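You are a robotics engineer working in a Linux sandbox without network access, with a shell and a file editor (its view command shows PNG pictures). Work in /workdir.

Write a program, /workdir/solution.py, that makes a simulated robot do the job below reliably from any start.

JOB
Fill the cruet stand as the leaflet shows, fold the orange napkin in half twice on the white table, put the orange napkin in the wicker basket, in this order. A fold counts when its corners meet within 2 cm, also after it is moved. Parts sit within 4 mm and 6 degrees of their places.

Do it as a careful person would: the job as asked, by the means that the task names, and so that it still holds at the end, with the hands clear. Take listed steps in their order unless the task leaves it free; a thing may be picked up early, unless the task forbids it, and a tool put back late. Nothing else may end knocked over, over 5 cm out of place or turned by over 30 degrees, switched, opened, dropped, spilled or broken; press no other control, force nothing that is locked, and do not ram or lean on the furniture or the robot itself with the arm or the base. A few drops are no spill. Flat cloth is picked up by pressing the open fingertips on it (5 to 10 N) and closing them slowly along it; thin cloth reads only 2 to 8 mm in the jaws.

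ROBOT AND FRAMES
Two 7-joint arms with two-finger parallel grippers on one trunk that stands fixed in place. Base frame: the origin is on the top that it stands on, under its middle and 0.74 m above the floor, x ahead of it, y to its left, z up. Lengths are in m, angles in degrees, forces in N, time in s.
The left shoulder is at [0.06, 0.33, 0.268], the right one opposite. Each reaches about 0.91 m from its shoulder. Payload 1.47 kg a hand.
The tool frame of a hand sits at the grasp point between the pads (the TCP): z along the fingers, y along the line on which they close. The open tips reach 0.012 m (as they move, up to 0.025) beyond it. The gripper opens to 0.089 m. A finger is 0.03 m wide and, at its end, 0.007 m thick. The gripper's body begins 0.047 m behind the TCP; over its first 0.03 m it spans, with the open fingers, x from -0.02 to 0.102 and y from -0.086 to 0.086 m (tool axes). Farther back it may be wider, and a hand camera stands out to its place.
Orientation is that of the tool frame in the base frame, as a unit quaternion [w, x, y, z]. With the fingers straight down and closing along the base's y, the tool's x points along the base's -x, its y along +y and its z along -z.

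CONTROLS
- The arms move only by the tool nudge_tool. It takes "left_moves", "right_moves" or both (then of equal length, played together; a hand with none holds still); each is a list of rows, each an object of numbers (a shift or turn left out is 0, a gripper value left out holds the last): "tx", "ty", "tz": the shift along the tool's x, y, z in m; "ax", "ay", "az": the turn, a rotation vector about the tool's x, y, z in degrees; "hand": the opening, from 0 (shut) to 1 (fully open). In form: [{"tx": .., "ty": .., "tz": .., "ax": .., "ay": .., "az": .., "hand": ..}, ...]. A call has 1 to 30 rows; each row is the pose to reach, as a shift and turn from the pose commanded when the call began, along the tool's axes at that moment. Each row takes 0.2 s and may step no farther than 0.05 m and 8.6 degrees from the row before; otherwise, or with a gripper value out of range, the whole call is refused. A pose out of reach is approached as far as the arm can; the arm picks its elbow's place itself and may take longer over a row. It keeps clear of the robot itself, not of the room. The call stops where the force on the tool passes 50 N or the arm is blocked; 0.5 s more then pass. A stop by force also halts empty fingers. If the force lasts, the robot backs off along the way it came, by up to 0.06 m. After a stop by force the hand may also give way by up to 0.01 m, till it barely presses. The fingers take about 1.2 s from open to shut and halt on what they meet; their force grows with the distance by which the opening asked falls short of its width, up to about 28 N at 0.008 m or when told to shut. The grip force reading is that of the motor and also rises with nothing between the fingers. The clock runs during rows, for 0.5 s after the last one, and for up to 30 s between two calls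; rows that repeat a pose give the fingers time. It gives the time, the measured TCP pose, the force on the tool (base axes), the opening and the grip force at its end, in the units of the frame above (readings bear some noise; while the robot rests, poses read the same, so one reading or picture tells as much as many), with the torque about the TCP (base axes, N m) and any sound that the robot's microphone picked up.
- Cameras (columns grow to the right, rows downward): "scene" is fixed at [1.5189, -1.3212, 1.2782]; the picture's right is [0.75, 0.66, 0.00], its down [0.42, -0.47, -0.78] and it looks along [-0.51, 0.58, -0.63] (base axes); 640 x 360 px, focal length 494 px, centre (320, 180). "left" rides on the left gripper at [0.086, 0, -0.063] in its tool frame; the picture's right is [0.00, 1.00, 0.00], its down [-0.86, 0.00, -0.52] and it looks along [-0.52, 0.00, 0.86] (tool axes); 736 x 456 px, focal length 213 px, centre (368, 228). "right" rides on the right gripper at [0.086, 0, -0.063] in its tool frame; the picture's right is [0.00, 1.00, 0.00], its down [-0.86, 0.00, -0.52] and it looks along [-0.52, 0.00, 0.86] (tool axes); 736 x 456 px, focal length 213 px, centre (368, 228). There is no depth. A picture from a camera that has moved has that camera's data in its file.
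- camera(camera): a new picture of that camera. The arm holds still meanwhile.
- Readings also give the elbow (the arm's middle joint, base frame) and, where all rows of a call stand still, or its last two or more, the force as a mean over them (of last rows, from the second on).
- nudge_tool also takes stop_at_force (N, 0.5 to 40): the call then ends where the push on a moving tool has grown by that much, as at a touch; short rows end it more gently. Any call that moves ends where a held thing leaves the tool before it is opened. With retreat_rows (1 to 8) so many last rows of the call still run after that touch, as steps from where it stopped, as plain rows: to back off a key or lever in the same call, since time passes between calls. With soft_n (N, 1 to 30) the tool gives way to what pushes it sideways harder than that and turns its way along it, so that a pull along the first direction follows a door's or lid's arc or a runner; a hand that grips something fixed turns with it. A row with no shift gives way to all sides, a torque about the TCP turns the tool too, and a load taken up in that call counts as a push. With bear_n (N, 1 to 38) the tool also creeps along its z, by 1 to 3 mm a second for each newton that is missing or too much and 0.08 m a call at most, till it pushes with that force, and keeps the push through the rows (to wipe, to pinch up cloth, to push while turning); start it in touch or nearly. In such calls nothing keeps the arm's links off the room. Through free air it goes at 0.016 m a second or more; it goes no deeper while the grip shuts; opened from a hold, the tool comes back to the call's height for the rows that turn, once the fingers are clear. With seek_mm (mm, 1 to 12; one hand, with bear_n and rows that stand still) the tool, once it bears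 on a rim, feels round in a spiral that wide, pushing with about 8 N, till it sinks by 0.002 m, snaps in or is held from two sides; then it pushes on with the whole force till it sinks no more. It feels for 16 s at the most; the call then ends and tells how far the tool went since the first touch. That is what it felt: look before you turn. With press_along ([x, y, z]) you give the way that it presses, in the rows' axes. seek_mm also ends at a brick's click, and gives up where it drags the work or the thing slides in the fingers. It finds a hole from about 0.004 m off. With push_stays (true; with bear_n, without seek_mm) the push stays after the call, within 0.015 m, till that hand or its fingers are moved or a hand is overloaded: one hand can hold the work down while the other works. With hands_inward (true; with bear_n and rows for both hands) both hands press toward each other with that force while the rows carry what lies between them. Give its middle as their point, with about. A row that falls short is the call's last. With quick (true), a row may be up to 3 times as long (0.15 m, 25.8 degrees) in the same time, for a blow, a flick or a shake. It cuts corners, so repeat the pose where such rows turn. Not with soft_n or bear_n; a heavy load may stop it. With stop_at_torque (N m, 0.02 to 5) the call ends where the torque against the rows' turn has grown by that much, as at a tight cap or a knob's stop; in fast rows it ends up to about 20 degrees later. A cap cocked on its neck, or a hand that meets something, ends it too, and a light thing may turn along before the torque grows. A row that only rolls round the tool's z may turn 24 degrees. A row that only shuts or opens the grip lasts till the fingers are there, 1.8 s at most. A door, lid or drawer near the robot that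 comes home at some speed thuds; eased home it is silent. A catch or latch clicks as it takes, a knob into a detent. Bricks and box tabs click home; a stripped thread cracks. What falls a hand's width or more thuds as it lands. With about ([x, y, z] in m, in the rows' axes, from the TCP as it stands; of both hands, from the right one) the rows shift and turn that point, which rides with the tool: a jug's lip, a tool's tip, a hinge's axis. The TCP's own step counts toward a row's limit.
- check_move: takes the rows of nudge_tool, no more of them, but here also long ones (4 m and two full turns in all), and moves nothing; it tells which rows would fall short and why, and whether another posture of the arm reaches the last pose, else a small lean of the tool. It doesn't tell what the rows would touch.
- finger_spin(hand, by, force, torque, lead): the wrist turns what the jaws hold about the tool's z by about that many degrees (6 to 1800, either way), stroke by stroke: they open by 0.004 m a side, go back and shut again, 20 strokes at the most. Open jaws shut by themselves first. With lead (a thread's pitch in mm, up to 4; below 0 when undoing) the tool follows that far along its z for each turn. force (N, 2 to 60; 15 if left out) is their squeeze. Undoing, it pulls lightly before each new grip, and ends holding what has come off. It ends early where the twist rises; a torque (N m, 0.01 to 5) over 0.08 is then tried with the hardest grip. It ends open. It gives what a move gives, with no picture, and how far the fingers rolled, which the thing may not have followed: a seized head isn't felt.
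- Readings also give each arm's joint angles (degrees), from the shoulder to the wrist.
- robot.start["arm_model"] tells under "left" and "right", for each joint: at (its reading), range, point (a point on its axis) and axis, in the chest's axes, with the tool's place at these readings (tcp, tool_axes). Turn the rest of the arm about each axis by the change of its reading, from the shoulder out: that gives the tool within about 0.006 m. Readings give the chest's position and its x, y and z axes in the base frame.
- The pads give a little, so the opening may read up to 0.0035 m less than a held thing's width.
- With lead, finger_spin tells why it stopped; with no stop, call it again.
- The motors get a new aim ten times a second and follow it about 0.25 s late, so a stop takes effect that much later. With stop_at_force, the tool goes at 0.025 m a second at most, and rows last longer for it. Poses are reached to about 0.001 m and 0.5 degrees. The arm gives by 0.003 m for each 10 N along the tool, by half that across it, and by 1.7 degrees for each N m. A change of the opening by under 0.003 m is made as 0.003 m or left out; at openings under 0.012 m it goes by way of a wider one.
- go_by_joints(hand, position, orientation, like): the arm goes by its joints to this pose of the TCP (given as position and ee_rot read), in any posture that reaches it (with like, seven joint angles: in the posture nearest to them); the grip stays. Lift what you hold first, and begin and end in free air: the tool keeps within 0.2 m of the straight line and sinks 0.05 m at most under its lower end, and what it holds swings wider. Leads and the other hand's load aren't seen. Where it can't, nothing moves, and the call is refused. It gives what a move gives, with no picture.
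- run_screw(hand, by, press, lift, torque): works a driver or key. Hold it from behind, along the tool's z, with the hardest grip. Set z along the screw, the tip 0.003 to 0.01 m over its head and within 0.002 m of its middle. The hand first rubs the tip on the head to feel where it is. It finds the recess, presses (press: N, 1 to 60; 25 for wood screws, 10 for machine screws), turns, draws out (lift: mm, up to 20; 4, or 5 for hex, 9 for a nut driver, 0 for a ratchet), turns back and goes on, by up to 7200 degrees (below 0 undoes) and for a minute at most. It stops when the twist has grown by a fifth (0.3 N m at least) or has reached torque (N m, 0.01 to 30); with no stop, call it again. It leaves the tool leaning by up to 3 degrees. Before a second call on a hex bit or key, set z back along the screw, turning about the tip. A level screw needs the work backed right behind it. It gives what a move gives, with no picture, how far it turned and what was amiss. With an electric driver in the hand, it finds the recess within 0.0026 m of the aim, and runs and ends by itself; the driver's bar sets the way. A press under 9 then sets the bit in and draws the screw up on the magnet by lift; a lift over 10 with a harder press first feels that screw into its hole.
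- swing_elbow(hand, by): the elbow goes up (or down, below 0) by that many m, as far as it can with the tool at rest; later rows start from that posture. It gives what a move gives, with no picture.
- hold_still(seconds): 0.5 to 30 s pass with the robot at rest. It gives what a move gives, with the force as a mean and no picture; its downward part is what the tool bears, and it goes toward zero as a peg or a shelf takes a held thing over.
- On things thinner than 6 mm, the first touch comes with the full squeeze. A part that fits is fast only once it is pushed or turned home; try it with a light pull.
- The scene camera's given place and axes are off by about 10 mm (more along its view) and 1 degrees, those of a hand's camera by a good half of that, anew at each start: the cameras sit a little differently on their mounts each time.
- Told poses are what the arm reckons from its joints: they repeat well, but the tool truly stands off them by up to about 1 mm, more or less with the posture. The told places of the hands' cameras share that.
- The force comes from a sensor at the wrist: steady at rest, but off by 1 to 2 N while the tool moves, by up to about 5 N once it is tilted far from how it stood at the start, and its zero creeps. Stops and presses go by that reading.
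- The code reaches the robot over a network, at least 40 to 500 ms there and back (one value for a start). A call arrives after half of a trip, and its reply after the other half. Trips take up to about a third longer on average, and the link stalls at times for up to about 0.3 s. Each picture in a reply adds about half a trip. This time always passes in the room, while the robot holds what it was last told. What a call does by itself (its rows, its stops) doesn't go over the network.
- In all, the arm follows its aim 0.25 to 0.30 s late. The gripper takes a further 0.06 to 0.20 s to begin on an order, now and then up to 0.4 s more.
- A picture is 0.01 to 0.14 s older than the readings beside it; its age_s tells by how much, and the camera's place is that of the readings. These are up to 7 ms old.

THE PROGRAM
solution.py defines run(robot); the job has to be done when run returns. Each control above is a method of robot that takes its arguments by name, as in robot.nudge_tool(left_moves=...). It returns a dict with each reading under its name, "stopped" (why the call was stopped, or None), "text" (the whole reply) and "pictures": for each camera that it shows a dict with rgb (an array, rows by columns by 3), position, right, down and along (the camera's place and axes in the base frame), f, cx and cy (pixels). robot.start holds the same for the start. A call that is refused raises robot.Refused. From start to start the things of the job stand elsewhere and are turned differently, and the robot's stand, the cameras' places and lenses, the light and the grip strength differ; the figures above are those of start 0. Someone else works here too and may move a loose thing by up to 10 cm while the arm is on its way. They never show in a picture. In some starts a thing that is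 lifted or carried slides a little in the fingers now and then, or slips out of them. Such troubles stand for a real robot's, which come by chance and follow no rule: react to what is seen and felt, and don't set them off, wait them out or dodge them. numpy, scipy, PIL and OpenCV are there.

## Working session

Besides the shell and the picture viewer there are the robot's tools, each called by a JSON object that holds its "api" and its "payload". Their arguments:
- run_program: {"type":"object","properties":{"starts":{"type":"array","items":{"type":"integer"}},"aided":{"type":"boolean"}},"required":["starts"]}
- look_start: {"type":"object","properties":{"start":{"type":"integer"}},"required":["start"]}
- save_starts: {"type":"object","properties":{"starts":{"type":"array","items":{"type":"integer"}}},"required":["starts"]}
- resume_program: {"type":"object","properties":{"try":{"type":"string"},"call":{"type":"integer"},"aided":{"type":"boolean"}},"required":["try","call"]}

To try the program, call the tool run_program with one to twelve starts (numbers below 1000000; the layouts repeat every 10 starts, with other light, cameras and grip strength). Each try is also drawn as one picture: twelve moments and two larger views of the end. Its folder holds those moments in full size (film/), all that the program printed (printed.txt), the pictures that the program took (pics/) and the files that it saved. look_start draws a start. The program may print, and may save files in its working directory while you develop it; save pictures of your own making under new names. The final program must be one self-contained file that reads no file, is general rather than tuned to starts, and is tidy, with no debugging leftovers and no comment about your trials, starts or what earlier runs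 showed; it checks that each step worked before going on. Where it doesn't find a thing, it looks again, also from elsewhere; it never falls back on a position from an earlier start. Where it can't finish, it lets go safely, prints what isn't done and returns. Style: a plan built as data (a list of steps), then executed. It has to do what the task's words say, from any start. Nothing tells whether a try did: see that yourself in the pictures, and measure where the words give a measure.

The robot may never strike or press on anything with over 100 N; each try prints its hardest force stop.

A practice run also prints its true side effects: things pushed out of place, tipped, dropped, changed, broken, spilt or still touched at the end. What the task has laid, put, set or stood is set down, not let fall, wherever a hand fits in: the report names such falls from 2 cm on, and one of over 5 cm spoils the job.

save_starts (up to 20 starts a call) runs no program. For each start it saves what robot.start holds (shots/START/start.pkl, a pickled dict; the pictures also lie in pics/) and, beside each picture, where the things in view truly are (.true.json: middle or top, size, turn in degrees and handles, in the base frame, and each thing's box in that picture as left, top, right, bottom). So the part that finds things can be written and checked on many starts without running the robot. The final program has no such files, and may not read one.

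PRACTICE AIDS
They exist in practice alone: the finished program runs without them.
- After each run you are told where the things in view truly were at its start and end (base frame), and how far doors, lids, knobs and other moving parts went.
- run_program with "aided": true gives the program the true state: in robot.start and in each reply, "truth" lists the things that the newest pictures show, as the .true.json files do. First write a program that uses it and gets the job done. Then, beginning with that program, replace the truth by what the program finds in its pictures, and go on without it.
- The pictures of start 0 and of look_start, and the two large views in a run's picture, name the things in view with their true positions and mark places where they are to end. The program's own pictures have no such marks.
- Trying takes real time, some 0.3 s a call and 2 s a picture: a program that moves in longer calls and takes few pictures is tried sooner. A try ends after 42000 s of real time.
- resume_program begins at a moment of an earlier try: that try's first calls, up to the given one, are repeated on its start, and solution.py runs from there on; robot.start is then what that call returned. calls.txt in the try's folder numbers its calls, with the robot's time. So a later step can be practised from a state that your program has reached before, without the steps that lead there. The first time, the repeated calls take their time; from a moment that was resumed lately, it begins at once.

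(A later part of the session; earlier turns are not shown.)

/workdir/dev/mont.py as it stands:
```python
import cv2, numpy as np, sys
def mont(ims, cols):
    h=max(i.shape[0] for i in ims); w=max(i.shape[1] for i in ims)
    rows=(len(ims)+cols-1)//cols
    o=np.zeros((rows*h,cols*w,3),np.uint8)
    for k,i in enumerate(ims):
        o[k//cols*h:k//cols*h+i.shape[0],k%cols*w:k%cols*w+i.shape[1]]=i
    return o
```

```bash
cd /workdir; cat dev/ds.py dev/hooks.py dev/keys.py; cat dev/v23.py; cat dev/e23.py
```

```text
import sys,glob,pickle,types; sys.path.insert(0,'/workdir/dev')
import numpy as np, cv2
from mont import mont
def build(*parts):
    m=types.ModuleType('S'); exec(compile(''.join(open(f'/workdir/src/{p}.py').read() for p in parts),'S','exec'),m.__dict__); return m
def load(run,n):
    v=pickle.load(open(f'/workdir/runs/{run}/v{n:03d}.pkl','rb')); p=v['pic']
    if 'png' in p: p['rgb']=cv2.imdecode(p.pop('png'),1)
    v['T']={t['name']:t for t in v['truth'] or []}; return v
def index(run):
    o=[]
    for l in open(f'/workdir/runs/{run}/log.txt'):
        w=l.split()
        if len(w)>3 and w[1]=='pic': o.append((int(w[2][1:]),w[3],' '.join(w[4:])))
    return o
def pose(S,st,h):
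    w,x,y,z=st[h+'_ee_rot']; return S.Pose(np.array(st[h+'_position']),S.Rotation.from_quat([x,y,z,w]).as_matrix())
def view(S,v,mount):
    h=v['cam']
    return S.View(v['pic'],mount) if h=='scene' else S.View(v['pic'],mount,pose(S,v['st'],h),v['st'][h+'_opening'])
def start(s): return pickle.load(open(f'/workdir/shots/{s}/start.pkl','rb'))
def start_views(S,s,mounts=None):
    st=start(s); return {c:view(S,{'pic':st['pictures'][c],'cam':c,'st':st},(mounts or {}).get(c,np.zeros(6))) for c in ('left','scene','right')}
def truth(s):
    import json; d={}
    for c in ['scene','left','right']:
        for t in json.load(open(f'/workdir/shots/{s}/pics/000_{c}.true.json'))['things']: d[t['name']]=t
    return d
def show(V,z=1,flip=True):
    i=np.clip(V.tone*200,0,255).astype(np.uint8)[...,::-1].copy(); return cv2.resize(i,None,fx=z,fy=z,interpolation=cv2.INTER_CUBIC)
# ---- development hooks (never part of the final program)
import pickle, sys, time, json
LOG=open('log.txt','w',buffering=1)
def log(*a): print(*a,file=LOG)
TRUTH={}; TAG=['']; NPIC=[0]; NCALL=[0]
def tag(s): TAG[0]=s; log('##',s)
def _note(reply):
    for t in reply.get('truth') or []: TRUTH[t['name']]=t
_call=Arms.call
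def _logged(self,control,**a):
    r=_call(self,control,**a); _note(r); NCALL[0]+=1
    if control=='camera':
        p=dict(r['pictures'][a['camera']]); n=f"v{NPIC[0]:03d}"; NPIC[0]+=1
        p['png']=cv2.imencode('.png',p.pop('rgb'))[1]
        pickle.dump({'pic':p,'cam':a['camera'],'tag':TAG[0],'truth':r.get('truth'),'st':{k:v for k,v in self.state.items() if k.startswith(('left_','right_','time'))}},open(n+'.pkl','wb'))
        log(NCALL[0],'pic',n,a['camera'],TAG[0])
    else:
        hs=[h for h in HANDS if h+'_moves' in a or a.get('hand')==h]
        log(NCALL[0],f"{self.state['time_s']:.1f}",control[:6],{k:v for k,v in a.items() if 'moves' not in k} or '',*[f"{h[0].upper()}{len(a.get(h+'_moves',[]))} {self.state[h+'_position']} F{self.state[h+'_wrist_force']} o{self.state[h+'_opening']} g{self.state[h+'_finger_force']} J{self.state[h+'_joint angles']}" for h in hs],r['stopped'] or '',{k:v for k,v in r.items() if 'sound' in k} or '')
    return r
Arms.call=_logged
KEYS={0: [1.5189, -1.3212, 1.2782], 1: [0.9404, -0.6714, 1.1221], 2: [1.0626, -0.7783, 1.0618], 3: [1.0503, 0.8657, 1.0641], 4: [1.0118, -0.5262, 1.098], 5: [0.9328, -0.9006, 0.9283], 6: [1.2064, 0.8439, 1.2965], 7: [1.0581, 0.5806, 1.1113], 8: [1.1185, -0.9251, 1.4035], 9: [1.0326, -0.9259, 0.9563], 10: [0.7777, -1.0269, 0.8725], 11: [1.0116, -1.1749, 1.1002], 12: [1.0293, -0.8537, 1.0238], 13: [1.0589, -0.64, 0.9019], 14: [1.2025, -1.4376, 1.182], 15: [1.0995, -0.5753, 1.1729], 16: [0.8624, -0.6647, 1.1892], 17: [0.9785, 0.6123, 1.1249], 18: [0.9003, 0.5086, 1.1704], 19: [1.238, -1.1471, 1.1384], 20: [0.8837, -0.7409, 1.2005], 22: [1.3621, -1.6031, 1.1758], 23: [0.9904, -0.8422, 0.8753], 24: [0.9486, -0.7772, 1.4174], 25: [1.0948, 0.8576, 1.4159], 28: [1.1677, -0.865, 0.888], 29: [0.9213, 0.6717, 1.0359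], 32: [1.1149, -0.7694, 1.0281], 38: [1.29, -0.9271, 1.2867], 39: [1.1413, -1.3352, 0.9771]}
def which(robot):
    p=robot.start['pictures']['scene']['position']
    for k,v in KEYS.items():
        if np.abs(np.array(v)-p).max()<1e-3: return k
_V=lambda comp,slack,f2,carry,s2=.038: dict(a=.065,d1=.045,short=.036,sweep=.04,comp=comp,slack=slack,end=1,f2=f2,s2=s2,carry=carry)
_A,_B,_C=(.044,.001,0,0,6),(.046,.001,1,.3,7),(.045,.0025,1,.4,8)
VARIANTS={2:_V(.014,.0015,_A,('apex',.055,.4,8,.085,0)),12:_V(.014,.0015,_B,('apex',.075,.4,8,.12,0)),22:_V(.014,.0015,_C,('G1',.035,0,6,.12,0)),
0:_V(.014,.0015,_A,('apex',.075,.4,8,.085,0)),10:_V(.012,.005,_B,('apex',.055,.4,8,.13,0)),7:_V(.014,.0015,_A,('G1',.03,0,6,.085,0)),
8:_V(.014,.0015,_B,('loop',.075,.4,8,.075,.035)),9:_V(.014,.0015,_A,('loop',.075,.4,8,.075,.055)),
1:_V(.01,.005,_A,('apex',.065,.4,8,.15,0)),3:_V(.012,.004,_A,('loop',.06,.4,8,.075,.045)),4:_V(.014,.0015,_A,('G1',.04,0,8,.15,0)),5:_V(.014,.003,_A,('apex',.045,.4,8,.11,0))}
SIGN={'right':-1,'left':1}
ext=lambda o: 0.025-0.055*(1-np.sqrt(1-(max(0,o-0.018)/0.11)**2))
def reach(h,tip,side,lean=(0,0),pitch_only=False):
    tip=np.asarray(tip,float); home=(SHOULDER[h]-tip)[:2]; t=unit(home)*(1 if np.linalg.norm(home)>0.45 else -1)
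    if pitch_only: t=heading(side)*(np.sign(heading(side)@t) if np.linalg.norm(home)>0.45 else np.sign(heading(side)[1])*SIGN[h])
    for more in range(0,46,2):
        P=at_tip(tip,attitude(side,np.asarray(lean,float)+t*more))
        if within_reach(h,P,15 if h=='left' else 19) and np.linalg.norm((P.p-WRIST_BACK*P.R[:,2]-SHOULDER[h])[:2])>(0.245 if tip[2]<0.2 else 0.2): return shifted(P,UP*0.015*abs(P.R[2,0]))
    raise Trouble(f'{h} cannot reach {tip}')
def place(ty,B,a):
    b=np.array(B['top'][:2]); Rb=spin(B['yaw'])[:2,:2]; t=np.linspace(-1,1,13); e=np.r_[np.c_[t,t*0+1],np.c_[t,t*0-1],np.c_[t*0+1,t],np.c_[t*0-1,t]]
    rim=b+0.12*e@Rb.T; best=None; H=0.1715; stand=np.array(TRUTH['cruet stand']['centre'][:2])+e*[0.068,0.11]; L,R=SHOULDER['left'][:2],SHOULDER['right'][:2]
    for D in range(-35,1,5):
      F=spin(D)[:2,:2]
      for y in np.arange(ty+0.02+H,ty+0.56-H,0.005):
        for x in np.arange(0.35,0.5,0.005):
            c=np.array([x,y]); gap=lambda P: np.linalg.norm(np.maximum(np.abs((P-c)@F)-H,0),axis=-1).min(); at=lambda u,w: c+F@[u,w]
            if gap(rim)<0.024 or gap(L)<0.11 or gap(stand)<0.03: continue
            gl,gr,er=at(0.019-H,H-a),at(0.019-H,a-H),at(H+0.02,a-H)
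            if max(at(0.019-H,H-a+0.11)[1]+0.03,at(H,H-a+0.11)[1]+0.03,at(-H,H)[1]+0.04,gl[1]+0.1)>ty+0.6 or np.linalg.norm(gr-L)<0.16 or np.linalg.norm(np.r_[rim,stand]-er,axis=1).min()<0.042: continue
            cost=10*max(0,0.255-np.linalg.norm(gl-L))+max(np.linalg.norm(er-R),0.62)+1.5*max(np.linalg.norm(gr-R),0.69)+5*max(0,np.linalg.norm(er-R)-0.76)+0.02*(np.linalg.norm(c-[0.6,ty+0.38]))+abs(D)*0.0003+2*max(0,0.035-gap(rim))+3*max(0,gr[1]-0.33)*(np.linalg.norm(gr-L)<0.19)
            if best is None or cost<best[0]: best=cost,c,D,np.linalg.norm(gl-L),np.linalg.norm(gr-R),np.linalg.norm(er-R)
    TRUTH['place']=best[2:]
    return best[1:3]
def route(c0,a0,c1,a1,half,ty,B):
    b=np.array(B['top'][:2]); Rb=spin(B['yaw'])[:2,:2]; t=np.linspace(-1,1,13); e=np.r_[np.c_[t,t*0+1],np.c_[t,t*0-1],np.c_[t*0+1,t],np.c_[t*0-1,t]]
    O=np.r_[b+0.12*e@Rb.T,np.array(TRUTH['cruet stand']['centre'][:2])+e*[0.068,0.11],SHOULDER['left'][:2]+0.07*unit(e),np.c_[np.linspace(0,0.9,60),np.full(60,ty+0.6)]]
    def gap(c,a): return np.linalg.norm(np.maximum(np.abs((O-c)@spin(a)[:2,:2])-half,0),axis=1).min()
    cap=min(0.03,gap(c0,a0),gap(c1,a1)); best=None
    for dx,dy,f in itertools.product(np.arange(-0.15,0.16,0.03),np.arange(-0.15,0.16,0.03),(0,0.5,1)):
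        cv,av=(c0+c1)/2+[dx,dy],a0+(a1-a0)*f
        g=min(gap(p+(q-p)*u,a+(z-a)*u) for p,a,q,z in ((c0,a0,cv,av),(cv,av,c1,a1)) for u in np.linspace(0,1,9))
        cost=-20*min(g,cap)+np.linalg.norm(cv-c0)+np.linalg.norm(c1-cv)+0.01*abs(f-0.5)+0.01*np.hypot(dx,dy)
        if best is None or cost<best[0]: best=cost,cv,av,g
    log('route',best,cap); TRUTH.setdefault('gaps',[]).append(round(best[3],3))
    return [best[1:3],(c1,a1)]
def run(robot):
    k=which(robot); A=Arms(robot); _note(robot.start); V=VARIANTS[k]; print(*V.values()); ix=[]; X=np.array([1.,0]); Y=np.array([0.,1])
    def pic(s,*cs):
        for c in cs: tag(s); A.call('camera',camera=c)
        t=TRUTH['orange napkin']; log(s,'own',t['own_corners'],'out',t['corners'],t['top_z'],t['lies_open'])
        return np.array(t['own_corners'])[ix]
    f=lambda v: '(%d,%d,%d)'%tuple(np.round(1000*v)) if len(v)>2 and abs(v[2])>0.006 else '(%d,%d)'%tuple(np.round(1000*v[:2]))
    def tell(name,n): print(name,*[f(v-n[0]) for v in n[1:]],'max',int(1000*max(np.linalg.norm(a-b) for a in n for b in n)),'z',int(1000*TRUTH['orange napkin']['top_z']))
    def outline(d):
        O=np.array(TRUTH['orange napkin']['corners'])[:,:2]; return O[np.argmax(O@np.array(d))]
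    def go(goal,op=None):
        L={h:A.arc(h,goal[h]) for h in goal}; A.follow([{h:L[h][i] for h in L} for i in range(8)],step=0.045,opening=op)
    def free(*W,**kw):
        try: A.follow(list(W),**kw)
        except Slipped: log('slipped while free'); A.follow(list(W)[-1:],**kw)
    def slide(c,a,path):
        at=lambda c,a,z: at_tip(np.r_[c,z],attitude(a))
        go({'left':at(c,a,0.16)},0.07); A.raise_elbow('left')
        A.move('left',at(c,a,0.025)); A.move('left',at(c,a,0.0),step=0.008)
        A.call('nudge_tool',left_moves=[{}]*4,bear_n=5)
        for c1,a1 in path:
            z=tip_of(A.pose('left'))[2]; n=max(1,int(abs(a1-a)/4))
            A.move('left',*[at(c+(c1-c)*t,a+(a1-a)*t,z) for t in np.arange(1,n+1)/n],step=0.02,bear_n=5); c,a=c1,a1
        free({'left':at(c,a,0.03)},{'left':at(c+[0.03,0.03],a,0.2)})
    def press(at,op,t,bear,U,aim=0):
        hs=list(at(0.03)); A.follow([at(0.06),at(0.032)],opening=op,step=0.03)
        if any(abs(A.opening(h)-op)>0.002 for h in hs): A.grip(hs,op)
        A.follow([at(0.008+t+ext(op)-0.025)],step=0.008)
        zero={h:(A.force(h),np.array(A.state[h+'_torque'])) for h in hs}; turn={h:0.0 for h in hs}
        for it in range(6):
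            A.call('nudge_tool',**{h+'_moves':[{'ax':turn[h]}]*(6 if it==0 else 4) for h in hs},bear_n=bear,push_stays=True); lev={}
            for h in hs:
                R=A.pose(h).R; F=A.force(h)-zero[h][0]; M=np.array(A.state[h+'_torque'])-zero[h][1]-np.cross(R[:,2]*ext(op),F)
                lev[h]=M@R[:,0]/max(F[2],2)/(op/2+0.003)+aim*np.sign(R[:2,1]@U); turn[h]=float(np.clip(lev[h],-1,1)*0.035/(op+0.007)*(abs(lev[h])>(0.2 if aim else 0.35)))
            rolls={h:float(-U@side_and_lean(A.pose(h).R)[1]) for h in hs}
            log('level',[round(float(v),2) for v in lev.values()],[round(v,2) for v in rolls.values()],[round(float(tip_of(A.pose(h))[2]),4) for h in hs])
            if not any(turn.values()): break
        return {h:max(0,np.tan(np.radians(rolls[h])))*(op+0.007) for h in hs},it
    def squeeze(T,U,fixed,bear,extra=0,comp=1,step=0.005,late=False):
        M={}; n=max(5,int(max(A.opening(h) for h in T)/step))
        for h,t in T.items():
            P=A.pose(h); o0=A.opening(h); s=np.sign(P.R[:2,1]@U); finger=lambda o: np.array([0,fixed*s*o/2,comp*ext(o)]); rows=[]
            ramp=lambda o: np.clip((0.03-o)/0.012 if late else (o0-0.01-o)/0.015,0,1); tilt=lambda o: np.degrees(np.arctan((t+extra*ramp(o))/(o+0.007)))
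            for o in np.linspace(o0,0,n+1)[1:]:
                a=-s*(tilt(max(o,0.02))-tilt(o0)); Q=Rotation.from_euler('x',a,degrees=True).as_matrix(); d=finger(o0)-Q@finger(o)
                d[2]-=extra*ramp(o)
                rows.append(dict(tx=d[0],ty=d[1],tz=d[2],ax=a,hand=max(o,0.014)/0.089 if o>0 else 0.0))
            M[h+'_moves']=rows+[rows[-1]]*3
        rep=A.call('nudge_tool',**M,bear_n=bear)
        if rep['stopped']: print('  stopped',rep['stopped'][:60])
        rows=[{'tz':z,'hand':0.0} for z in (-0.002,-0.004,-0.005,-0.005,-0.006,-0.006)]
        A.call('nudge_tool',**{h+'_moves':rows for h in T})
    def take(name,hems,D,t,depth,extra,side,outside=0.008,bear=6,aim=0,comp=1,step=0.005,late=False,fixed=1):
        U=heading(D); op=depth+outside; mids={h:p+U*(depth-op/2) for h,p in hems.items()}
        at=lambda z: {h:reach(h,np.r_[m,z],side,-U*np.degrees(np.arctan(t/(op+0.007))),True) for h,m in mids.items()}
        tag(name+':go'); go({h:reach(h,np.r_[m,0.19],side) for h,m in mids.items()},op)
        for h in mids: A.raise_elbow(h)
        T,it=press(at,op,t,bear,U,aim); n0=pic(name+':pressed',*list(mids)[:1]); squeeze(T,U,fixed,bear,extra,comp,step,late); n=pic(name+':pinched',*list(mids)[:1])
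        got={h:tip_of(A.pose(h))[:2] for h in mids}
        print(name,'it',it,'t',*[round(1000*v,1) for v in T.values()],'o',*[A.opening(h) for h in mids],'moved',*[f(v) for v in n-n0]); return got
    def square(name,hem,D,side,depth,bear,end,floor=0.0):
        h='left'; U=heading(D); op=depth+0.005; m=hem+U*(depth-op/2); t=0.003
        at=lambda z: {h:reach(h,np.r_[m,z+floor],side,-U*np.degrees(np.arctan(t/(op+0.007))),True)}
        tag(name+':go'); go({h:reach(h,np.r_[m,0.12],side)},op)
        T,it=press(at,op,t,bear,U); pic(name+':pressed',h); t=min(T[h],0.004)
        P=A.pose(h); o0=A.opening(h); s=np.sign(P.R[:2,1]@U); finger=lambda o: np.array([0,-s*o/2,ext(o)]); rows=[]; tilt=lambda o: np.degrees(np.arctan(t/(o+0.007)))
        for o in np.linspace(o0,end,7)[1:]:
            a=-s*(tilt(o)-tilt(o0)); d=finger(o0)-Rotation.from_euler('x',a,degrees=True).as_matrix()@finger(o)
            rows.append(dict(tx=d[0],ty=d[1],tz=d[2],ax=a,hand=o/0.089))
        A.call('nudge_tool',left_moves=rows+[rows[-1]]*2,bear_n=bear); pic(name+':stroked',h); o1=A.opening(h)
        A.call('nudge_tool',left_moves=[dict(ty=-s*k*0.0015,tz=-0.001*k,hand=(end+0.003*k)/0.089) for k in (1,2,3,3,3)])
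        free({h:shifted(A.pose(h),UP*0.03)},{h:reach(h,np.r_[m,0.15],side)},step=0.015); print(name,'it',it,'t',round(1000*T[h],1),'o',o1); n=pic(name+':done',h); tell('SQUARED',n); return n
    def spread(hs,U,wide):
        M={}
        for h in hs:
            R=A.pose(h).R; rows=[]
            for o in np.linspace(0.004,wide,6)[1:]:
                d=R.T@np.r_[U*o/2,abs(R[2,1])*o/2]; rows.append(dict(tx=d[0],ty=d[1],tz=d[2],hand=max(o,0.014)/0.089))
            M[h+'_moves']=rows+[rows[-1]]*2
        A.call('nudge_tool',**M)
    def fold(name,got,ends,U,sd,short,sweep,slack=0):
        W=np.array([-U[1],U[0]]); at=lambda P,s,z,t=False: {h:reach(h,np.r_[p+U*s-W*SIGN[h]*slack,z],sd,(0,0),t) for h,p in P.items()}
        A.follow([at(got,0,0.04)],step=0.008); A.follow([at(got,0.015,0.08),at(got,0.06,0.14)],step=0.02)
        A.follow([at(ends,-s,s-0.033) for s in (0.16,0.12,0.085)],step=0.02)
        A.follow([at(ends,-0.06,0.03),{h:shifted(p,np.r_[-U*(short+0.02),0]) for h,p in at(ends,0.02,0.008 if name=='f2' else 0.006).items()}],step=0.01); n=pic(name+':down',*got)
        spread(list(got),U,0.03); P={h:A.pose(h) for h in got}
        free(*[{h:shifted(p,np.r_[U*sweep,z]) for h,p in P.items()} for z in (0,0.03)],step=0.008); free(at(ends,-0.08,0.17),step=0.03)
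    try:
        ty=TRUTH['white table']['top'][1]; B=TRUTH['wicker basket inside']; b=np.array(B['top'][:2])
        C=np.array(TRUTH['orange napkin']['own_corners'])[:,:2]; c=C.mean(0)
        ix+=[int(np.argmax((C-c)@np.array(d))) for d in [(-1,-1),(-1,1),(1,-1),(1,1)]]; nr,nl,fr,fl=C[ix]
        ac=bearing(nl-nr+fl-fr); goal,Dg=place(ty,B,V['a'])
        if k%10==3: goal,Dg=np.array([0.39,0.41]),-10; V["sweep"]=0.033; TRUTH['place']=(Dg,)
        TRUTH['goal']=goal
        A.follow([{h:Pose(np.r_[A.pose(h).p[:2],0.36],A.pose(h).R) for h in HANDS}])
        A.move('right',Pose(np.array([0.5,A.pose('right').p[1],0.36]),A.pose('right').R))
        go({'right':at_tip([0.5,-0.2,0.33],attitude(90)),'left':at_tip(np.r_[c,0.25],attitude(ac-90))},0.07); A.raise_elbow('right')
        tag('sl'); slide(c,ac-90,route(c,ac-90,goal,Dg,0.1715,ty,B))
        n=n0=pic('sl:done','left')
        # fold 1
        nr,nl,fr,fl=n[:,:2]; D=bearing(nl-nr+fl-fr)-90; U=heading(D); W=heading(D+90); w=unit(nl-nr); hems={'right':nr+w*V['a'],'left':nl-w*V['a']}
        got=take('f1',hems,D,0.001,V['d1'],0,D+90,0.007)
        far={'right':fr+(fl-fr)*V['a']/0.343,'left':fl+(fr-fl)*V['a']/0.343}
        ends={h:got[h]+U*((far[h]-got[h])@U+{'left':-0.004,'right':0.002}[h])-W*V['comp'] for h in got}
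        fold('f1',got,ends,U,D+90,V['short'],V['sweep'],V['slack'])
        n=pic('f1:done','left','right'); F=spin(D); print('FOLD1 R',f((n[0]-n[2])@F),'L',f((n[1]-n[3])@F),'low moved',f((n[2]-n0[2])@F),f((n[3]-n0[3])@F),'z',int(1000*TRUTH['orange napkin']['top_z']))
        if max(np.linalg.norm(n[0]-n[2]),np.linalg.norm(n[1]-n[3]))>0.03: return
        g=V['end']; ix[:]=[ix[i] for i in ((2,0,1,3) if g>0 else (3,1,0,2))]; 
        go({'right':at_tip([0.42,min(ty-0.25,-0.25),0.33],attitude(0))})
        c=np.array(TRUTH['orange napkin']['corners'])[:,:2].mean(0); tag('s2'); slide(c,D,route(c,D,np.array([0.44,ty+0.27]),0,np.array([0.09,0.1715]),ty,B))
        n=pic('s2:done','left')
        # fold 2
        K=np.array([n[2:,0].mean(),g*(g*n[2:,1]).max()]); W=unit(outline([-1,g])-K); D=bearing((n[0]+n[1]-n[2]-n[3])); U=heading(D); h='left'; sd=D+90*g
        d2,extra,late,aim,bear=V['f2']; got=take('f2',{h:K+W*0.085},D,0.0014,d2,extra,sd,0.008,bear,aim,1,0.005,late); side=((K+W*0.085-(n[2]+n[3])[:2]/2)@heading(sd)+0.003)*heading(sd)
        fold('f2',got,{h:(n[0]+n[1])[:2]/2+side},U,sd,V['s2'],0.025)
        n=pic('f2:done',h); tell('FOLD2',n)
        if np.linalg.norm(n[3]-n[0])>0.04: return
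        # carry
        mode,depth,aim,bear,high,along=V['carry']; outl=lambda: np.array(TRUTH['orange napkin']['corners'])[:,:2]; O=outl(); c=O.mean(0); Fb=spin(B['yaw']-90)[:2,:2]; yb=B['yaw']-90
        at=lambda p,z,sd: reach(h,np.r_[p,z],sd)
        if mode=='loop':
            E=heading(yb-90); lead=-U; stage=b-E*0.265; turn=wrap(bearing(E)-bearing(lead)); turn=turn%360; a=-turn/2-10
            tag('c:slide'); slide(c,a,[(p,q+a) for p,q in route(c,0,stage,turn,0.095,ty,B)])
            n=pic('c:slid',h); tell('SLID',n); O=outl(); c=O.mean(0); D=bearing(-E); sd=D-90
            off=heading(sd)*np.sign((n[0,:2]-c)@heading(sd))*along; hem=c+E*np.sort((O-c)@E)[2:].mean()+off
            mid=take('c',{h:hem},D,0.0005,depth,0,sd,0.0885-depth,bear,aim,0.7)[h]
            A.move(h,at(mid,0.04,sd),step=0.008); end=b+E*(0.097-depth)+off
            A.move(h,at(mid+E*0.01,high,sd),at(mid+E*0.09,high,sd),step=0.012); tell(' rim',pic('c:rim',h))
            A.move(h,at(end-E*0.06,high,sd),step=0.012); tell(' over',pic('c:over',h))
            A.move(h,at(end-E*0.02,0.045,sd),at(end,0.018,sd),step=0.01); spread([h],E,0.036)
        else:
            apex=O[np.argmax(np.linalg.norm(O-n[0,:2],axis=1))]; Hs=yb-100; E=heading(Hs); stage=b+Fb@[0.0,0.172]-E*0.1215; turn=(Hs-bearing(apex-c))%360; a=-turn/2-10
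            tag('c:slide'); slide(c,a,[(p,q+a) for p,q in route(c,0,stage,turn,0.095,ty,B)])
            n=pic('c:slid',h); tell('SLID',n); O=outl(); c=O.mean(0); apex=O[np.argmax((O-c)@E)]; Hs=bearing(apex-n[0,:2]); E=heading(Hs)
            if mode=='apex':
                rel=90; op=min(0.0885,depth+0.012); mid=take('c',{h:apex},Hs+180,0.0015,depth,0,Hs+rel,op-depth,bear,aim,0.7)[h]
            else:
                rel=180; mid=take('c',{h:apex-E*depth-heading(Hs+90)*0.04},Hs+90,0.0,0.08425,0,Hs+rel,0.00425,bear,0,0.7,fixed=0)[h]
            He=yb-135; E2=heading(He); end=b+E2*(0.132-depth); via=b+Fb@[0.04,0.07]; A.move(h,at(mid,0.04,Hs+rel),step=0.008)
            A.move(h,at(mid+E*0.01,0.075,Hs+rel),at((mid+via)/2,high,Hs+rel),at(via,high,(Hs+wrap(He-Hs)*0.6)+rel),step=0.012); tell(' rim',pic('c:rim',h))
            A.move(h,at(end-E2*0.075,high,He+rel),step=0.012); tell(' over',pic('c:over',h))
            A.move(h,at(end-E2*0.025,0.055,He+rel),at(end,0.018,He+rel),step=0.01); pic('c:down',h); sd=He+rel
            if mode=='apex': spread([h],E2,0.036)
            else: A.grip([h],0.05)
        free({h:shifted(A.pose(h),UP*0.04)},{h:at(b+[-0.03,0.03],0.18,sd)},step=0.02); n=pic('c:done',h); tell('BASKET',n)
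        print(' outline',*[f((p-b)@Fb) for p in outl()])
    except Trouble as e:
        print('TROUBLE',TAG[0],e); pic('trouble','right','left')
```

```bash
cd /workdir; cat dev/e5.py; cat dev/fitgeo.py; cat dev/geo.py | head -60
```

```text
ORDER=[('table oil bottle',BOTTLE),('green sauce bottle',BOTTLE),('table vinegar bottle',BOTTLE),('table salt shaker',SHAKER),('table pepper shaker',SHAKER),('table paprika shaker',SHAKER),('toothpick holder',CUP)]
def run(robot):
    A=Arms(robot); _note(robot.start); h='right'
    def pic(s,c=h): tag(s); A.call('camera',camera=c)
    def tr(n): t=TRUTH[n]; return np.array(t['centre']),t['tilt']
    A.follow([{k:Pose(np.r_[A.pose(k).p[:2],0.36],A.pose(k).R) for k in HANDS}])
    c=tr('cruet stand')[0][:2]
    A.move(h,Pose(np.array([0.5,A.pose(h).p[1],0.36]),A.pose(h).R))
    A.move('left',Pose(np.array([0.36,0.36,0.36]),A.pose('left').R)) if A.pose('left').p[1]<0.25 and 0 else None
    A.move('left',*A.arc('left',at_tip([0.40,c[1]+0.45,0.25],attitude(90))))
    A.raise_elbow(h); A.raise_elbow('left')
    for side,d in ((90,0),(0,0.03),(-90,0)):
        A.move(h,*A.arc(h,at_tip([*(c+heading(side)*d),0.2],attitude(side,-heading(side)*20))))
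        pic(f'stand{side}')
    m=np.mean([tr(n)[0][:2] for n,_ in ORDER],0)
    A.move(h,*A.arc(h,at_tip([m[0],m[1]-0.07,0.19],attitude(-90,(-20,0))))); pic('tray-90')
    A.move(h,*A.arc(h,at_tip([m[0]+0.04,m[1],0.2],attitude(0,(-25,0))))); pic('tray0')
    pic('left','left')
    for i,(n,K) in enumerate(ORDER):
      try:
        for attempt in range(3):
            p=tr(n)[0]; foot=np.array([p[0],p[1],p[2]-K.height/2])
            side=bearing(foot-SHOULDER[h])
            for th in range(0,40,2):
                R=attitude(side,-heading(side)*th); G=Pose(foot+UP*K.grasp-PAD*R[:,2],R)
                if within_reach(h,G) and within_reach(h,shifted(G,UP*0.06)): break
            now=A.pose(h); top=0.19 if K is BOTTLE or i==3 else 0.14
            op=0.05 if K is BOTTLE else 0.056
            A.move(h,Pose(np.r_[now.p[:2],max(now.p[2],top)],now.R),Pose(np.r_[G.p[:2],top],R),shifted(G,UP*0.055),opening=op) if K is not BOTTLE else A.move(h,Pose(np.r_[now.p[:2],max(now.p[2],top)],now.R),Pose(np.r_[G.p[:2],0.18],R),opening=op)
            A.raise_elbow(h)
            pic(n+':hover'); q=tr(n)[0]
            if np.linalg.norm(q-p)>0.003: print(n,'moved at hover',p,q); continue
            A.move(h,G,step=0.02); pic(n+':around'); q=tr(n)[0]
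            if np.linalg.norm(q-p)>0.003: print(n,'moved at around',p,q); A.move(h,shifted(G,UP*0.07)); continue
            break
        A.grip([h],0.0); G=A.pose(h); pic(n+':shut')
        rel=lambda: (np.round(A.pose(h).R.T@(tr(n)[0]-A.pose(h).p)*1000,1),tr(n)[1])
        r0=rel(); log('rel',r0,'lean',th)
        A.move(h,shifted(G,UP*0.045),step=0.015); pic(n+':lifted'); r1=rel()
        S=TRUTH['cruet stand']; Rs=spin(S['yaw']-90); ring=np.r_[S['centre'][:2],0]+Rs@[RINGS[i][0],RINGS[i][1],0]
        turn=spin(S['yaw']-90-side); off=G.p-foot
        def hold(f,t=1): return Pose(np.asarray(f)+turn@off,turn@G.R)
        z=0.05
        vy=tr('table vinegar bottle')[0][1] if i<2 else foot[1]
        A.move(h,hold([min(foot[0],0.72),max(vy,foot[1])+0.075,z]),hold([ring[0]+(0.07 if i>2 else 0.04),max(ring[1],vy+0.075) if i<2 else ring[1],z]),hold([*ring[:2],0.042]),step=0.025)
        pic(n+':over'); r2=rel()
        if np.linalg.norm(tr('cruet stand')[0][:2]-S['centre'][:2])>0.002: print('stand moved',tr('cruet stand'))
        now=A.pose(h); f=tr(n)[0]-UP*K.height/2; fix=np.r_[ring[:2]-f[:2],0]
        A.move(h,shifted(now,fix)); now=A.pose(h)
        t=A.move(h,shifted(now,UP*(0.008-f[2])),stop_at_force=4,step=0.01)
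        pic(n+':in'); r3=rel()
        A.grip([h],K.grasp_width+0.014)
        A.move(h,shifted(A.pose(h),UP*0.06),step=0.02); pic(n+':left')
        e=np.round((tr(n)[0]-ring-UP*(K.height/2+0.012))*1000,1)
        log(n,'rel',r0,r1,r2,r3,'end',e,tr(n)[1])
        if max(np.abs(r[0]-r0[0]).max() for r in (r1,r2,r3))>2.5 or np.abs(e).max()>3: print(n[:14],*[(r[0].tolist(),r[1]) for r in (r0,r1,r2,r3)],'end',e,tr(n)[1])
      except Trouble as e:
        A.call('hold_still',seconds=1.5); pic('trouble'); pic('trouble','scene'); print(n,'TROUBLE',e,tr(n),A.pose(h).p); return
import sys; sys.path.insert(0,'/workdir/dev')
from geo import *
from mont import *
from scipy.spatial.transform import Rotation as Rot
from scipy.optimize import least_squares
from scipy.ndimage import map_coordinates, gaussian_filter
pics=[pickle.load(open(f'/workdir/runs/006_start0/st{i}_right.pkl','rb'))['pic'] for i in range(7)]
pics+=[pickle.load(open(f'/workdir/runs/003_start0/a{i}.pkl','rb'))['pic'] for i in (1,6,7)]
G=[gaussian_filter(p['rgb'].astype(float).mean(2),0.7) for p in pics]
names='x y yaw tx ty tz rx ry rz k1 df bx bs br bz sx ss sr sz th hx hy'.split()
x0=np.array([0.485,-0.145,0,0,0,0,0,0,0,0,0, -0.022,0.072,0.0255,0.032, 0.044,0.055,0.019,0.032,0.012,0.068,0.11])
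def cam(p,x,k):
    A=np.stack([p['right'],p['down'],p['along']],1); e=x[22+6*k:28+6*k]
    return p['position']+A@x[3:6]+e[:3],Rot.from_rotvec(e[3:]).as_matrix()@A@Rot.from_rotvec(x[6:9]).as_matrix()
def pr(p,x,k,P):
    c,A=cam(p,x,k); d=(P-c)@A; n=d[:,:2]/d[:,2:]
    n=n*(1+x[9]*(n**2).sum(1,keepdims=True))
    return n*p['f']*(1+x[10])+[p['cx']-.5,p['cy']-.5]
def model(x,c,da=0):
    bx,bs,br,bz,sx,ss,sr,sz,th,hx,hy=x[11:22]; P=[];K=[]
    a=np.linspace(0,2*np.pi,32,endpoint=False)+da
    for cx,cy,r,z in [(bx,i*bs,br,bz) for i in(-1,0,1)]+[(sx,i*ss,sr,sz) for i in(-1.5,-.5,.5,1.5)]:
        P.append(np.stack([cx+r*np.cos(a),cy+r*np.sin(a),z+0*a],1)); K+=[0]*32
    t=np.linspace(-.9,.9,24)+da; cl=c[:2]-[0.485,-0.145]
    for n,d,hn,hd in [((1,0),(0,1),hx,hy),((0,1),(-1,0),hy,hx),((-1,0),(0,-1),hx,hy),((0,-1),(1,0),hy,hx)]:
        z=0 if cl@n>0.068*abs(n[0])+0.11*abs(n[1]) else th
        P.append(np.c_[np.array(n)*hn+np.outer(t*hd,d),z+0*t]); K+=[1]*24
    P=np.vstack(P); R=Rot.from_rotvec([0,0,x[2]]).as_matrix()
    return P@R.T+[x[0],x[1],0],np.array(K)
def measure(x,k,w):
    p=pics[k]; P,K=model(x,p['position']); uv=pr(p,x,k,P); t=pr(p,x,k,model(x,p['position'],1e-3)[0])-uv
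    t/=np.linalg.norm(t,axis=1,keepdims=True); n=np.c_[-t[:,1],t[:,0]]
    s=np.arange(-w,w+.01,.25); Q=uv[:,None]+s[None,:,None]*n[:,None]
    I=lambda o: map_coordinates(G[k],[(Q+o*n[:,None])[...,1],(Q+o*n[:,None])[...,0]],order=1)
    d=np.linalg.norm(P-p['position'],axis=1).mean(); hw=0.003*213/d
    ridge=np.minimum(I(0)-I(hw),I(0)-I(-hw))*0.5+0.5*(I(0)-0.5*(I(hw)+I(-hw))); edge=I(.7)-I(-.7)
    S=np.where(K[:,None]==0,ridge,edge); j=S.argmax(1); ok=(S.max(1)>12)&(j>0)&(j<len(s)-1)
    return uv+s[j][:,None]*n,n,ok
x=np.r_[x0,np.zeros(6*len(pics))]
for free_lens in (False,True):
  for w in (7,5,3,2,2,1.5):
    M=[measure(x,k,w) for k in range(len(pics))]
    def res(x):
        r=[(((pr(p,x,k,model(x,p['position'])[0])-m[0])*m[1]).sum(1))[m[2]] for k,(p,m) in enumerate(zip(pics,M))]
        return np.concatenate(r+[x[22:]/np.tile([3e-4]*3+[1.5e-3]*3,len(pics))*1.0,x[9:11]*(1 if free_lens else 1e5)])
    o=least_squares(res,x,loss='soft_l1',f_scale=.4,x_scale=1e-3,max_nfev=10); x=o.x
  r=res(x); print('rms',np.median(abs(r))*1.48,len(r)); print({n:round(float(v),4) for n,v in zip(names,x)}); print(np.round(x[22:].reshape(-1,6)*1000,1))
  if not free_lens: np.save('/workdir/dev/he0.npy',x[3:9])
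ims=[]
for k in (2,5):
    uv=pr(pics[k],x,k,model(x,pics[k]['position'])[0]); i=cv2.resize(pics[k]['rgb'][...,::-1],None,fx=4,fy=4,interpolation=cv2.INTER_CUBIC)
    for q in (uv+.5)*4: cv2.circle(i,tuple(int(v) for v in q),1,(0,0,255),-1)
    c=(uv.mean(0)*4).astype(int); ims.append(i[max(0,c[1]-250):c[1]+250,c[0]-520:c[0]+520][::-1,::-1])
cv2.imwrite('/workdir/view/a.png',mont(ims,1))
import numpy as np, cv2, pickle, json
def proj(p,P):
    d=np.asarray(P,float)-p['position']; z=d@p['along']
    return np.stack([p['cx']+p['f']*(d@p['right'])/z,p['cy']+p['f']*(d@p['down'])/z],-1)
def ray(p,uv):
    uv=np.asarray(uv,float)
    return (uv[...,0:1]-p['cx'])/p['f']*p['right']+(uv[...,1:2]-p['cy'])/p['f']*p['down']+p['along']
def onplane(p,uv,z=0):
    r=ray(p,uv); return p['position']+r*((z-p['position'][2])/r[...,2:3])
def warp(p,o,u,v,W,H,res):
    xs,ys=np.meshgrid((np.arange(W)+.5)*res,(np.arange(H)+.5)*res)
    P=np.asarray(o)+xs[...,None]*np.asarray(u)+ys[...,None]*np.asarray(v)
    uv=proj(p,P).astype(np.float32)-0.5
    return cv2.remap(p['rgb'],uv[...,0],uv[...,1],cv2.INTER_CUBIC)
def truth(s):
    d={}
    for c in ['scene','left','right']:
        for t in json.load(open(f'/workdir/shots/{s}/pics/000_{c}.true.json'))['things']: d[t['name']]=t
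    return d
def start(s): return pickle.load(open(f'/workdir/shots/{s}/start.pkl','rb'))
```

```bash
cd /workdir; grep pic runs/007_start1/log.txt | head -70; cat shots/0/pics/000_left.true.json | head -c 3500; cat dev/mont.py; cat dev/mock20.py | head -60
```

```text
7 pic v000 right stand90
9 pic v001 right stand0
11 pic v002 right stand-90
13 pic v003 right tray-90
15 pic v004 right tray0
16 pic v005 left left
19 pic v006 right table oil bottle:hover
21 pic v007 right table oil bottle:around
23 pic v008 right table oil bottle:shut
25 pic v009 right table oil bottle:lifted
27 pic v010 right table oil bottle:over
30 pic v011 right table oil bottle:in
33 pic v012 right table oil bottle:left
35 pic v013 right green sauce bottle:hover
37 pic v014 right green sauce bottle:around
39 pic v015 right green sauce bottle:shut
42 pic v016 right trouble
43 pic v017 scene trouble
{"time_s": 0.0, "things": [{"name": "cruet stand", "centre": [0.485, -0.145, 0.082], "size": [0.22, 0.136, 0.163], "yaw": 90.0, "tilt": 0, "foot_top_z": [0.0, 0.163], "box": [124, 186, 283, 250]}, {"name": "table oil bottle", "centre": [0.676, -0.338, 0.068], "size": [0.045, 0.045, 0.128], "yaw": 81.0, "tilt": 0, "foot_top_z": [0.004, 0.132], "box": [128, 278, 185, 330]}, {"name": "green sauce bottle", "centre": [0.765, -0.353, 0.068], "size": [0.045, 0.045, 0.128], "yaw": 81.0, "tilt": 0, "foot_top_z": [0.004, 0.132], "box": [144, 301, 194, 354]}, {"name": "table vinegar bottle", "centre": [0.587, -0.323, 0.068], "size": [0.045, 0.045, 0.128], "yaw": 81.0, "tilt": 0, "foot_top_z": [0.004, 0.132], "box": [107, 249, 174, 301]}, {"name": "table salt shaker", "centre": [0.629, -0.406, 0.037], "size": [0.032, 0.032, 0.066], "yaw": 81.0, "tilt": 0, "foot_top_z": [0.004, 0.07], "box": [106, 267, 131, 293]}, {"name":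 "table pepper shaker", "centre": [0.767, -0.429, 0.037], "size": [0.032, 0.032, 0.066], "yaw": 81.0, "tilt": 0, "foot_top_z": [0.004, 0.07], "box": [133, 310, 164, 331]}, {"name": "table paprika shaker", "centre": [0.56, -0.394, 0.037], "size": [0.032, 0.032, 0.066], "yaw": 81.0, "tilt": 0, "foot_top_z": [0.004, 0.07], "box": [90, 242, 135, 271]}, {"name": "toothpick holder", "centre": [0.698, -0.418, 0.037], "size": [0.032, 0.032, 0.066], "yaw": 81.0, "tilt": 0, "foot_top_z": [0.004, 0.07], "box": [119, 286, 155, 315]}, {"name": "orange napkin", "centre": [0.663, 0.375, 0.0], "corners": [[0.497, 0.547, 0.001], [0.496, 0.203, 0.001], [0.838, 0.196, 0.001], [0.839, 0.54, 0.001]], "top_z": 0.002, "own_corners": [[0.838, 0.196, 0.001], [0.839, 0.54, 0.001], [0.497, 0.547, 0.001], [0.496, 0.203, 0.001]], "lies_open": 1.0, "box": [381, 215, 544, 319]}, {"name": "white table", "top": [0.39, -0.025, 0.0], "size": [1.19, 0.93], "yaw": 90.0}, {"name": "wicker basket inside", "top": [0.7, 0.006, 0.004], "size": [0.228, 0.228], "yaw": 94.0}, {"name": "cruet leaflet", "centre": [0.229, -0.368, 0.133], "size": [0.42, 0.193, 0.265], "yaw": 86.0, "tilt": 0, "foot_top_z": [0.0, 0.265], "box": [0, 0, 185, 145]}]}import cv2, numpy as np, sys
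def mont(ims, cols):
    h=max(i.shape[0] for i in ims); w=max(i.shape[1] for i in ims)
    rows=(len(ims)+cols-1)//cols
    o=np.zeros((rows*h,cols*w,3),np.uint8)
    for k,i in enumerate(ims):
        o[k//cols*h:k//cols*h+i.shape[0],k%cols*w:k%cols*w+i.shape[1]]=i
    return o
import sys; sys.path.insert(0,'/workdir/dev')
from mock import *
import copy, collide, io, contextlib
os.makedirs('/tmp/mock',exist_ok=True); os.chdir('/tmp/mock')
import solution as S
class M(Mock):
    def __init__(s,k):
        super().__init__(k); s.k=k; s.T={t['name']:t for t in s.start['truth']}; s.W=collide.world(s.T); s.near={}
    def nudge_tool(s,left_moves=None,right_moves=None,**kw):
        st0=dict(s.st); n=len(left_moves or right_moves)
        for i in sorted(set(list(range(1,n,3))+[n])):
            s.st=dict(st0); r=super().nudge_tool(left_moves and left_moves[:i],right_moves and right_moves[:i],**kw)
            for h in ('left','right'):
                if abs(s.st[h+'_joint angles'][6])>165: s.near[S.TAG[0]+' J7'+h]=int(s.st[h+'_joint angles'][6])
            for name,d in collide.gaps(s.st,s.W).items():
                if d<0.015: key=S.TAG[0]+' '+name; s.near[key]=min(s.near.get(key,99),int(d*1000))
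        return r
    def camera(s,camera):
        T=copy.deepcopy(s.T); N=T['orange napkin']; ty=T['white table']['top'][1]
        C=np.array(N['own_corners']); sg=np.sign(C[:,:2]-C[:,:2].mean(0)); t=S.TAG[0]
        V=S.VARIANTS[s.k]; g=V['end']; b=np.array(T['wicker basket inside']['top'][:2]); sq=lambda c,a=0: (np.c_[Rot.from_euler('z',a,degrees=True).apply(np.c_[sg*0.084,[0]*4])[:,:2]+c,[0]*4]).tolist()
        c=S.TRUTH['goal']; F=S.spin(S.TRUTH['place'][0])[:2,:2]; c2=np.array([0.44,ty+0.27])
        if t.startswith(('sl','f1:p','f1:dow')): C[:,:2]=c+sg*0.1715@F.T
        elif t.startswith('f1'): C[:,:2]=c+np.c_[[1]*4,sg[:,1]]*0.1715@F.T; N['corners']=sq(c+F@[0.085,0])
        elif t.startswith(('s2','f2:p')): C[:,0]=c2[0]+0.085; C[:,1]=c2[1]+sg[:,1]*0.1715; N['corners']=[[c2[0]-0.085,c2[1]+g*0.17,0]]
        elif t.startswith('f2'): C[:,0]=c2[0]+0.085; C[:,1]=c2[1]-g*0.17; N['corners']=sq(c2+[0,-g*0.085])
        elif V['carry'][0]=='loop': C[:,:2]=b+[-0.095,0.335]; N['corners']=sq(b+[-0.01,0.25])
        else: yb=T['wicker basket inside']['yaw']-90; cc=b+S.spin(yb)[:2,:2]@[0,0.172]-S.heading(yb-100)*0.1215; C[:,:2]=cc-S.heading(yb-100)*0.1215; N['corners']=sq(cc,yb+35)
        N['own_corners']=C.tolist()
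        return {'pictures':{camera:s.start['pictures'][camera]},'truth':list(T.values())}
for k in [int(a) for a in sys.argv[1:]] or S.VARIANTS:
    m=M(k); o=io.StringIO()
    with contextlib.redirect_stdout(o): S.run(m)
    print(k,S.TRUTH.pop('gaps'),S.TRUTH['goal'].round(2),np.round(S.TRUTH['place'],3),[l for l in o.getvalue().split('\n') if 'TROUBLE' in l],m.near)
```

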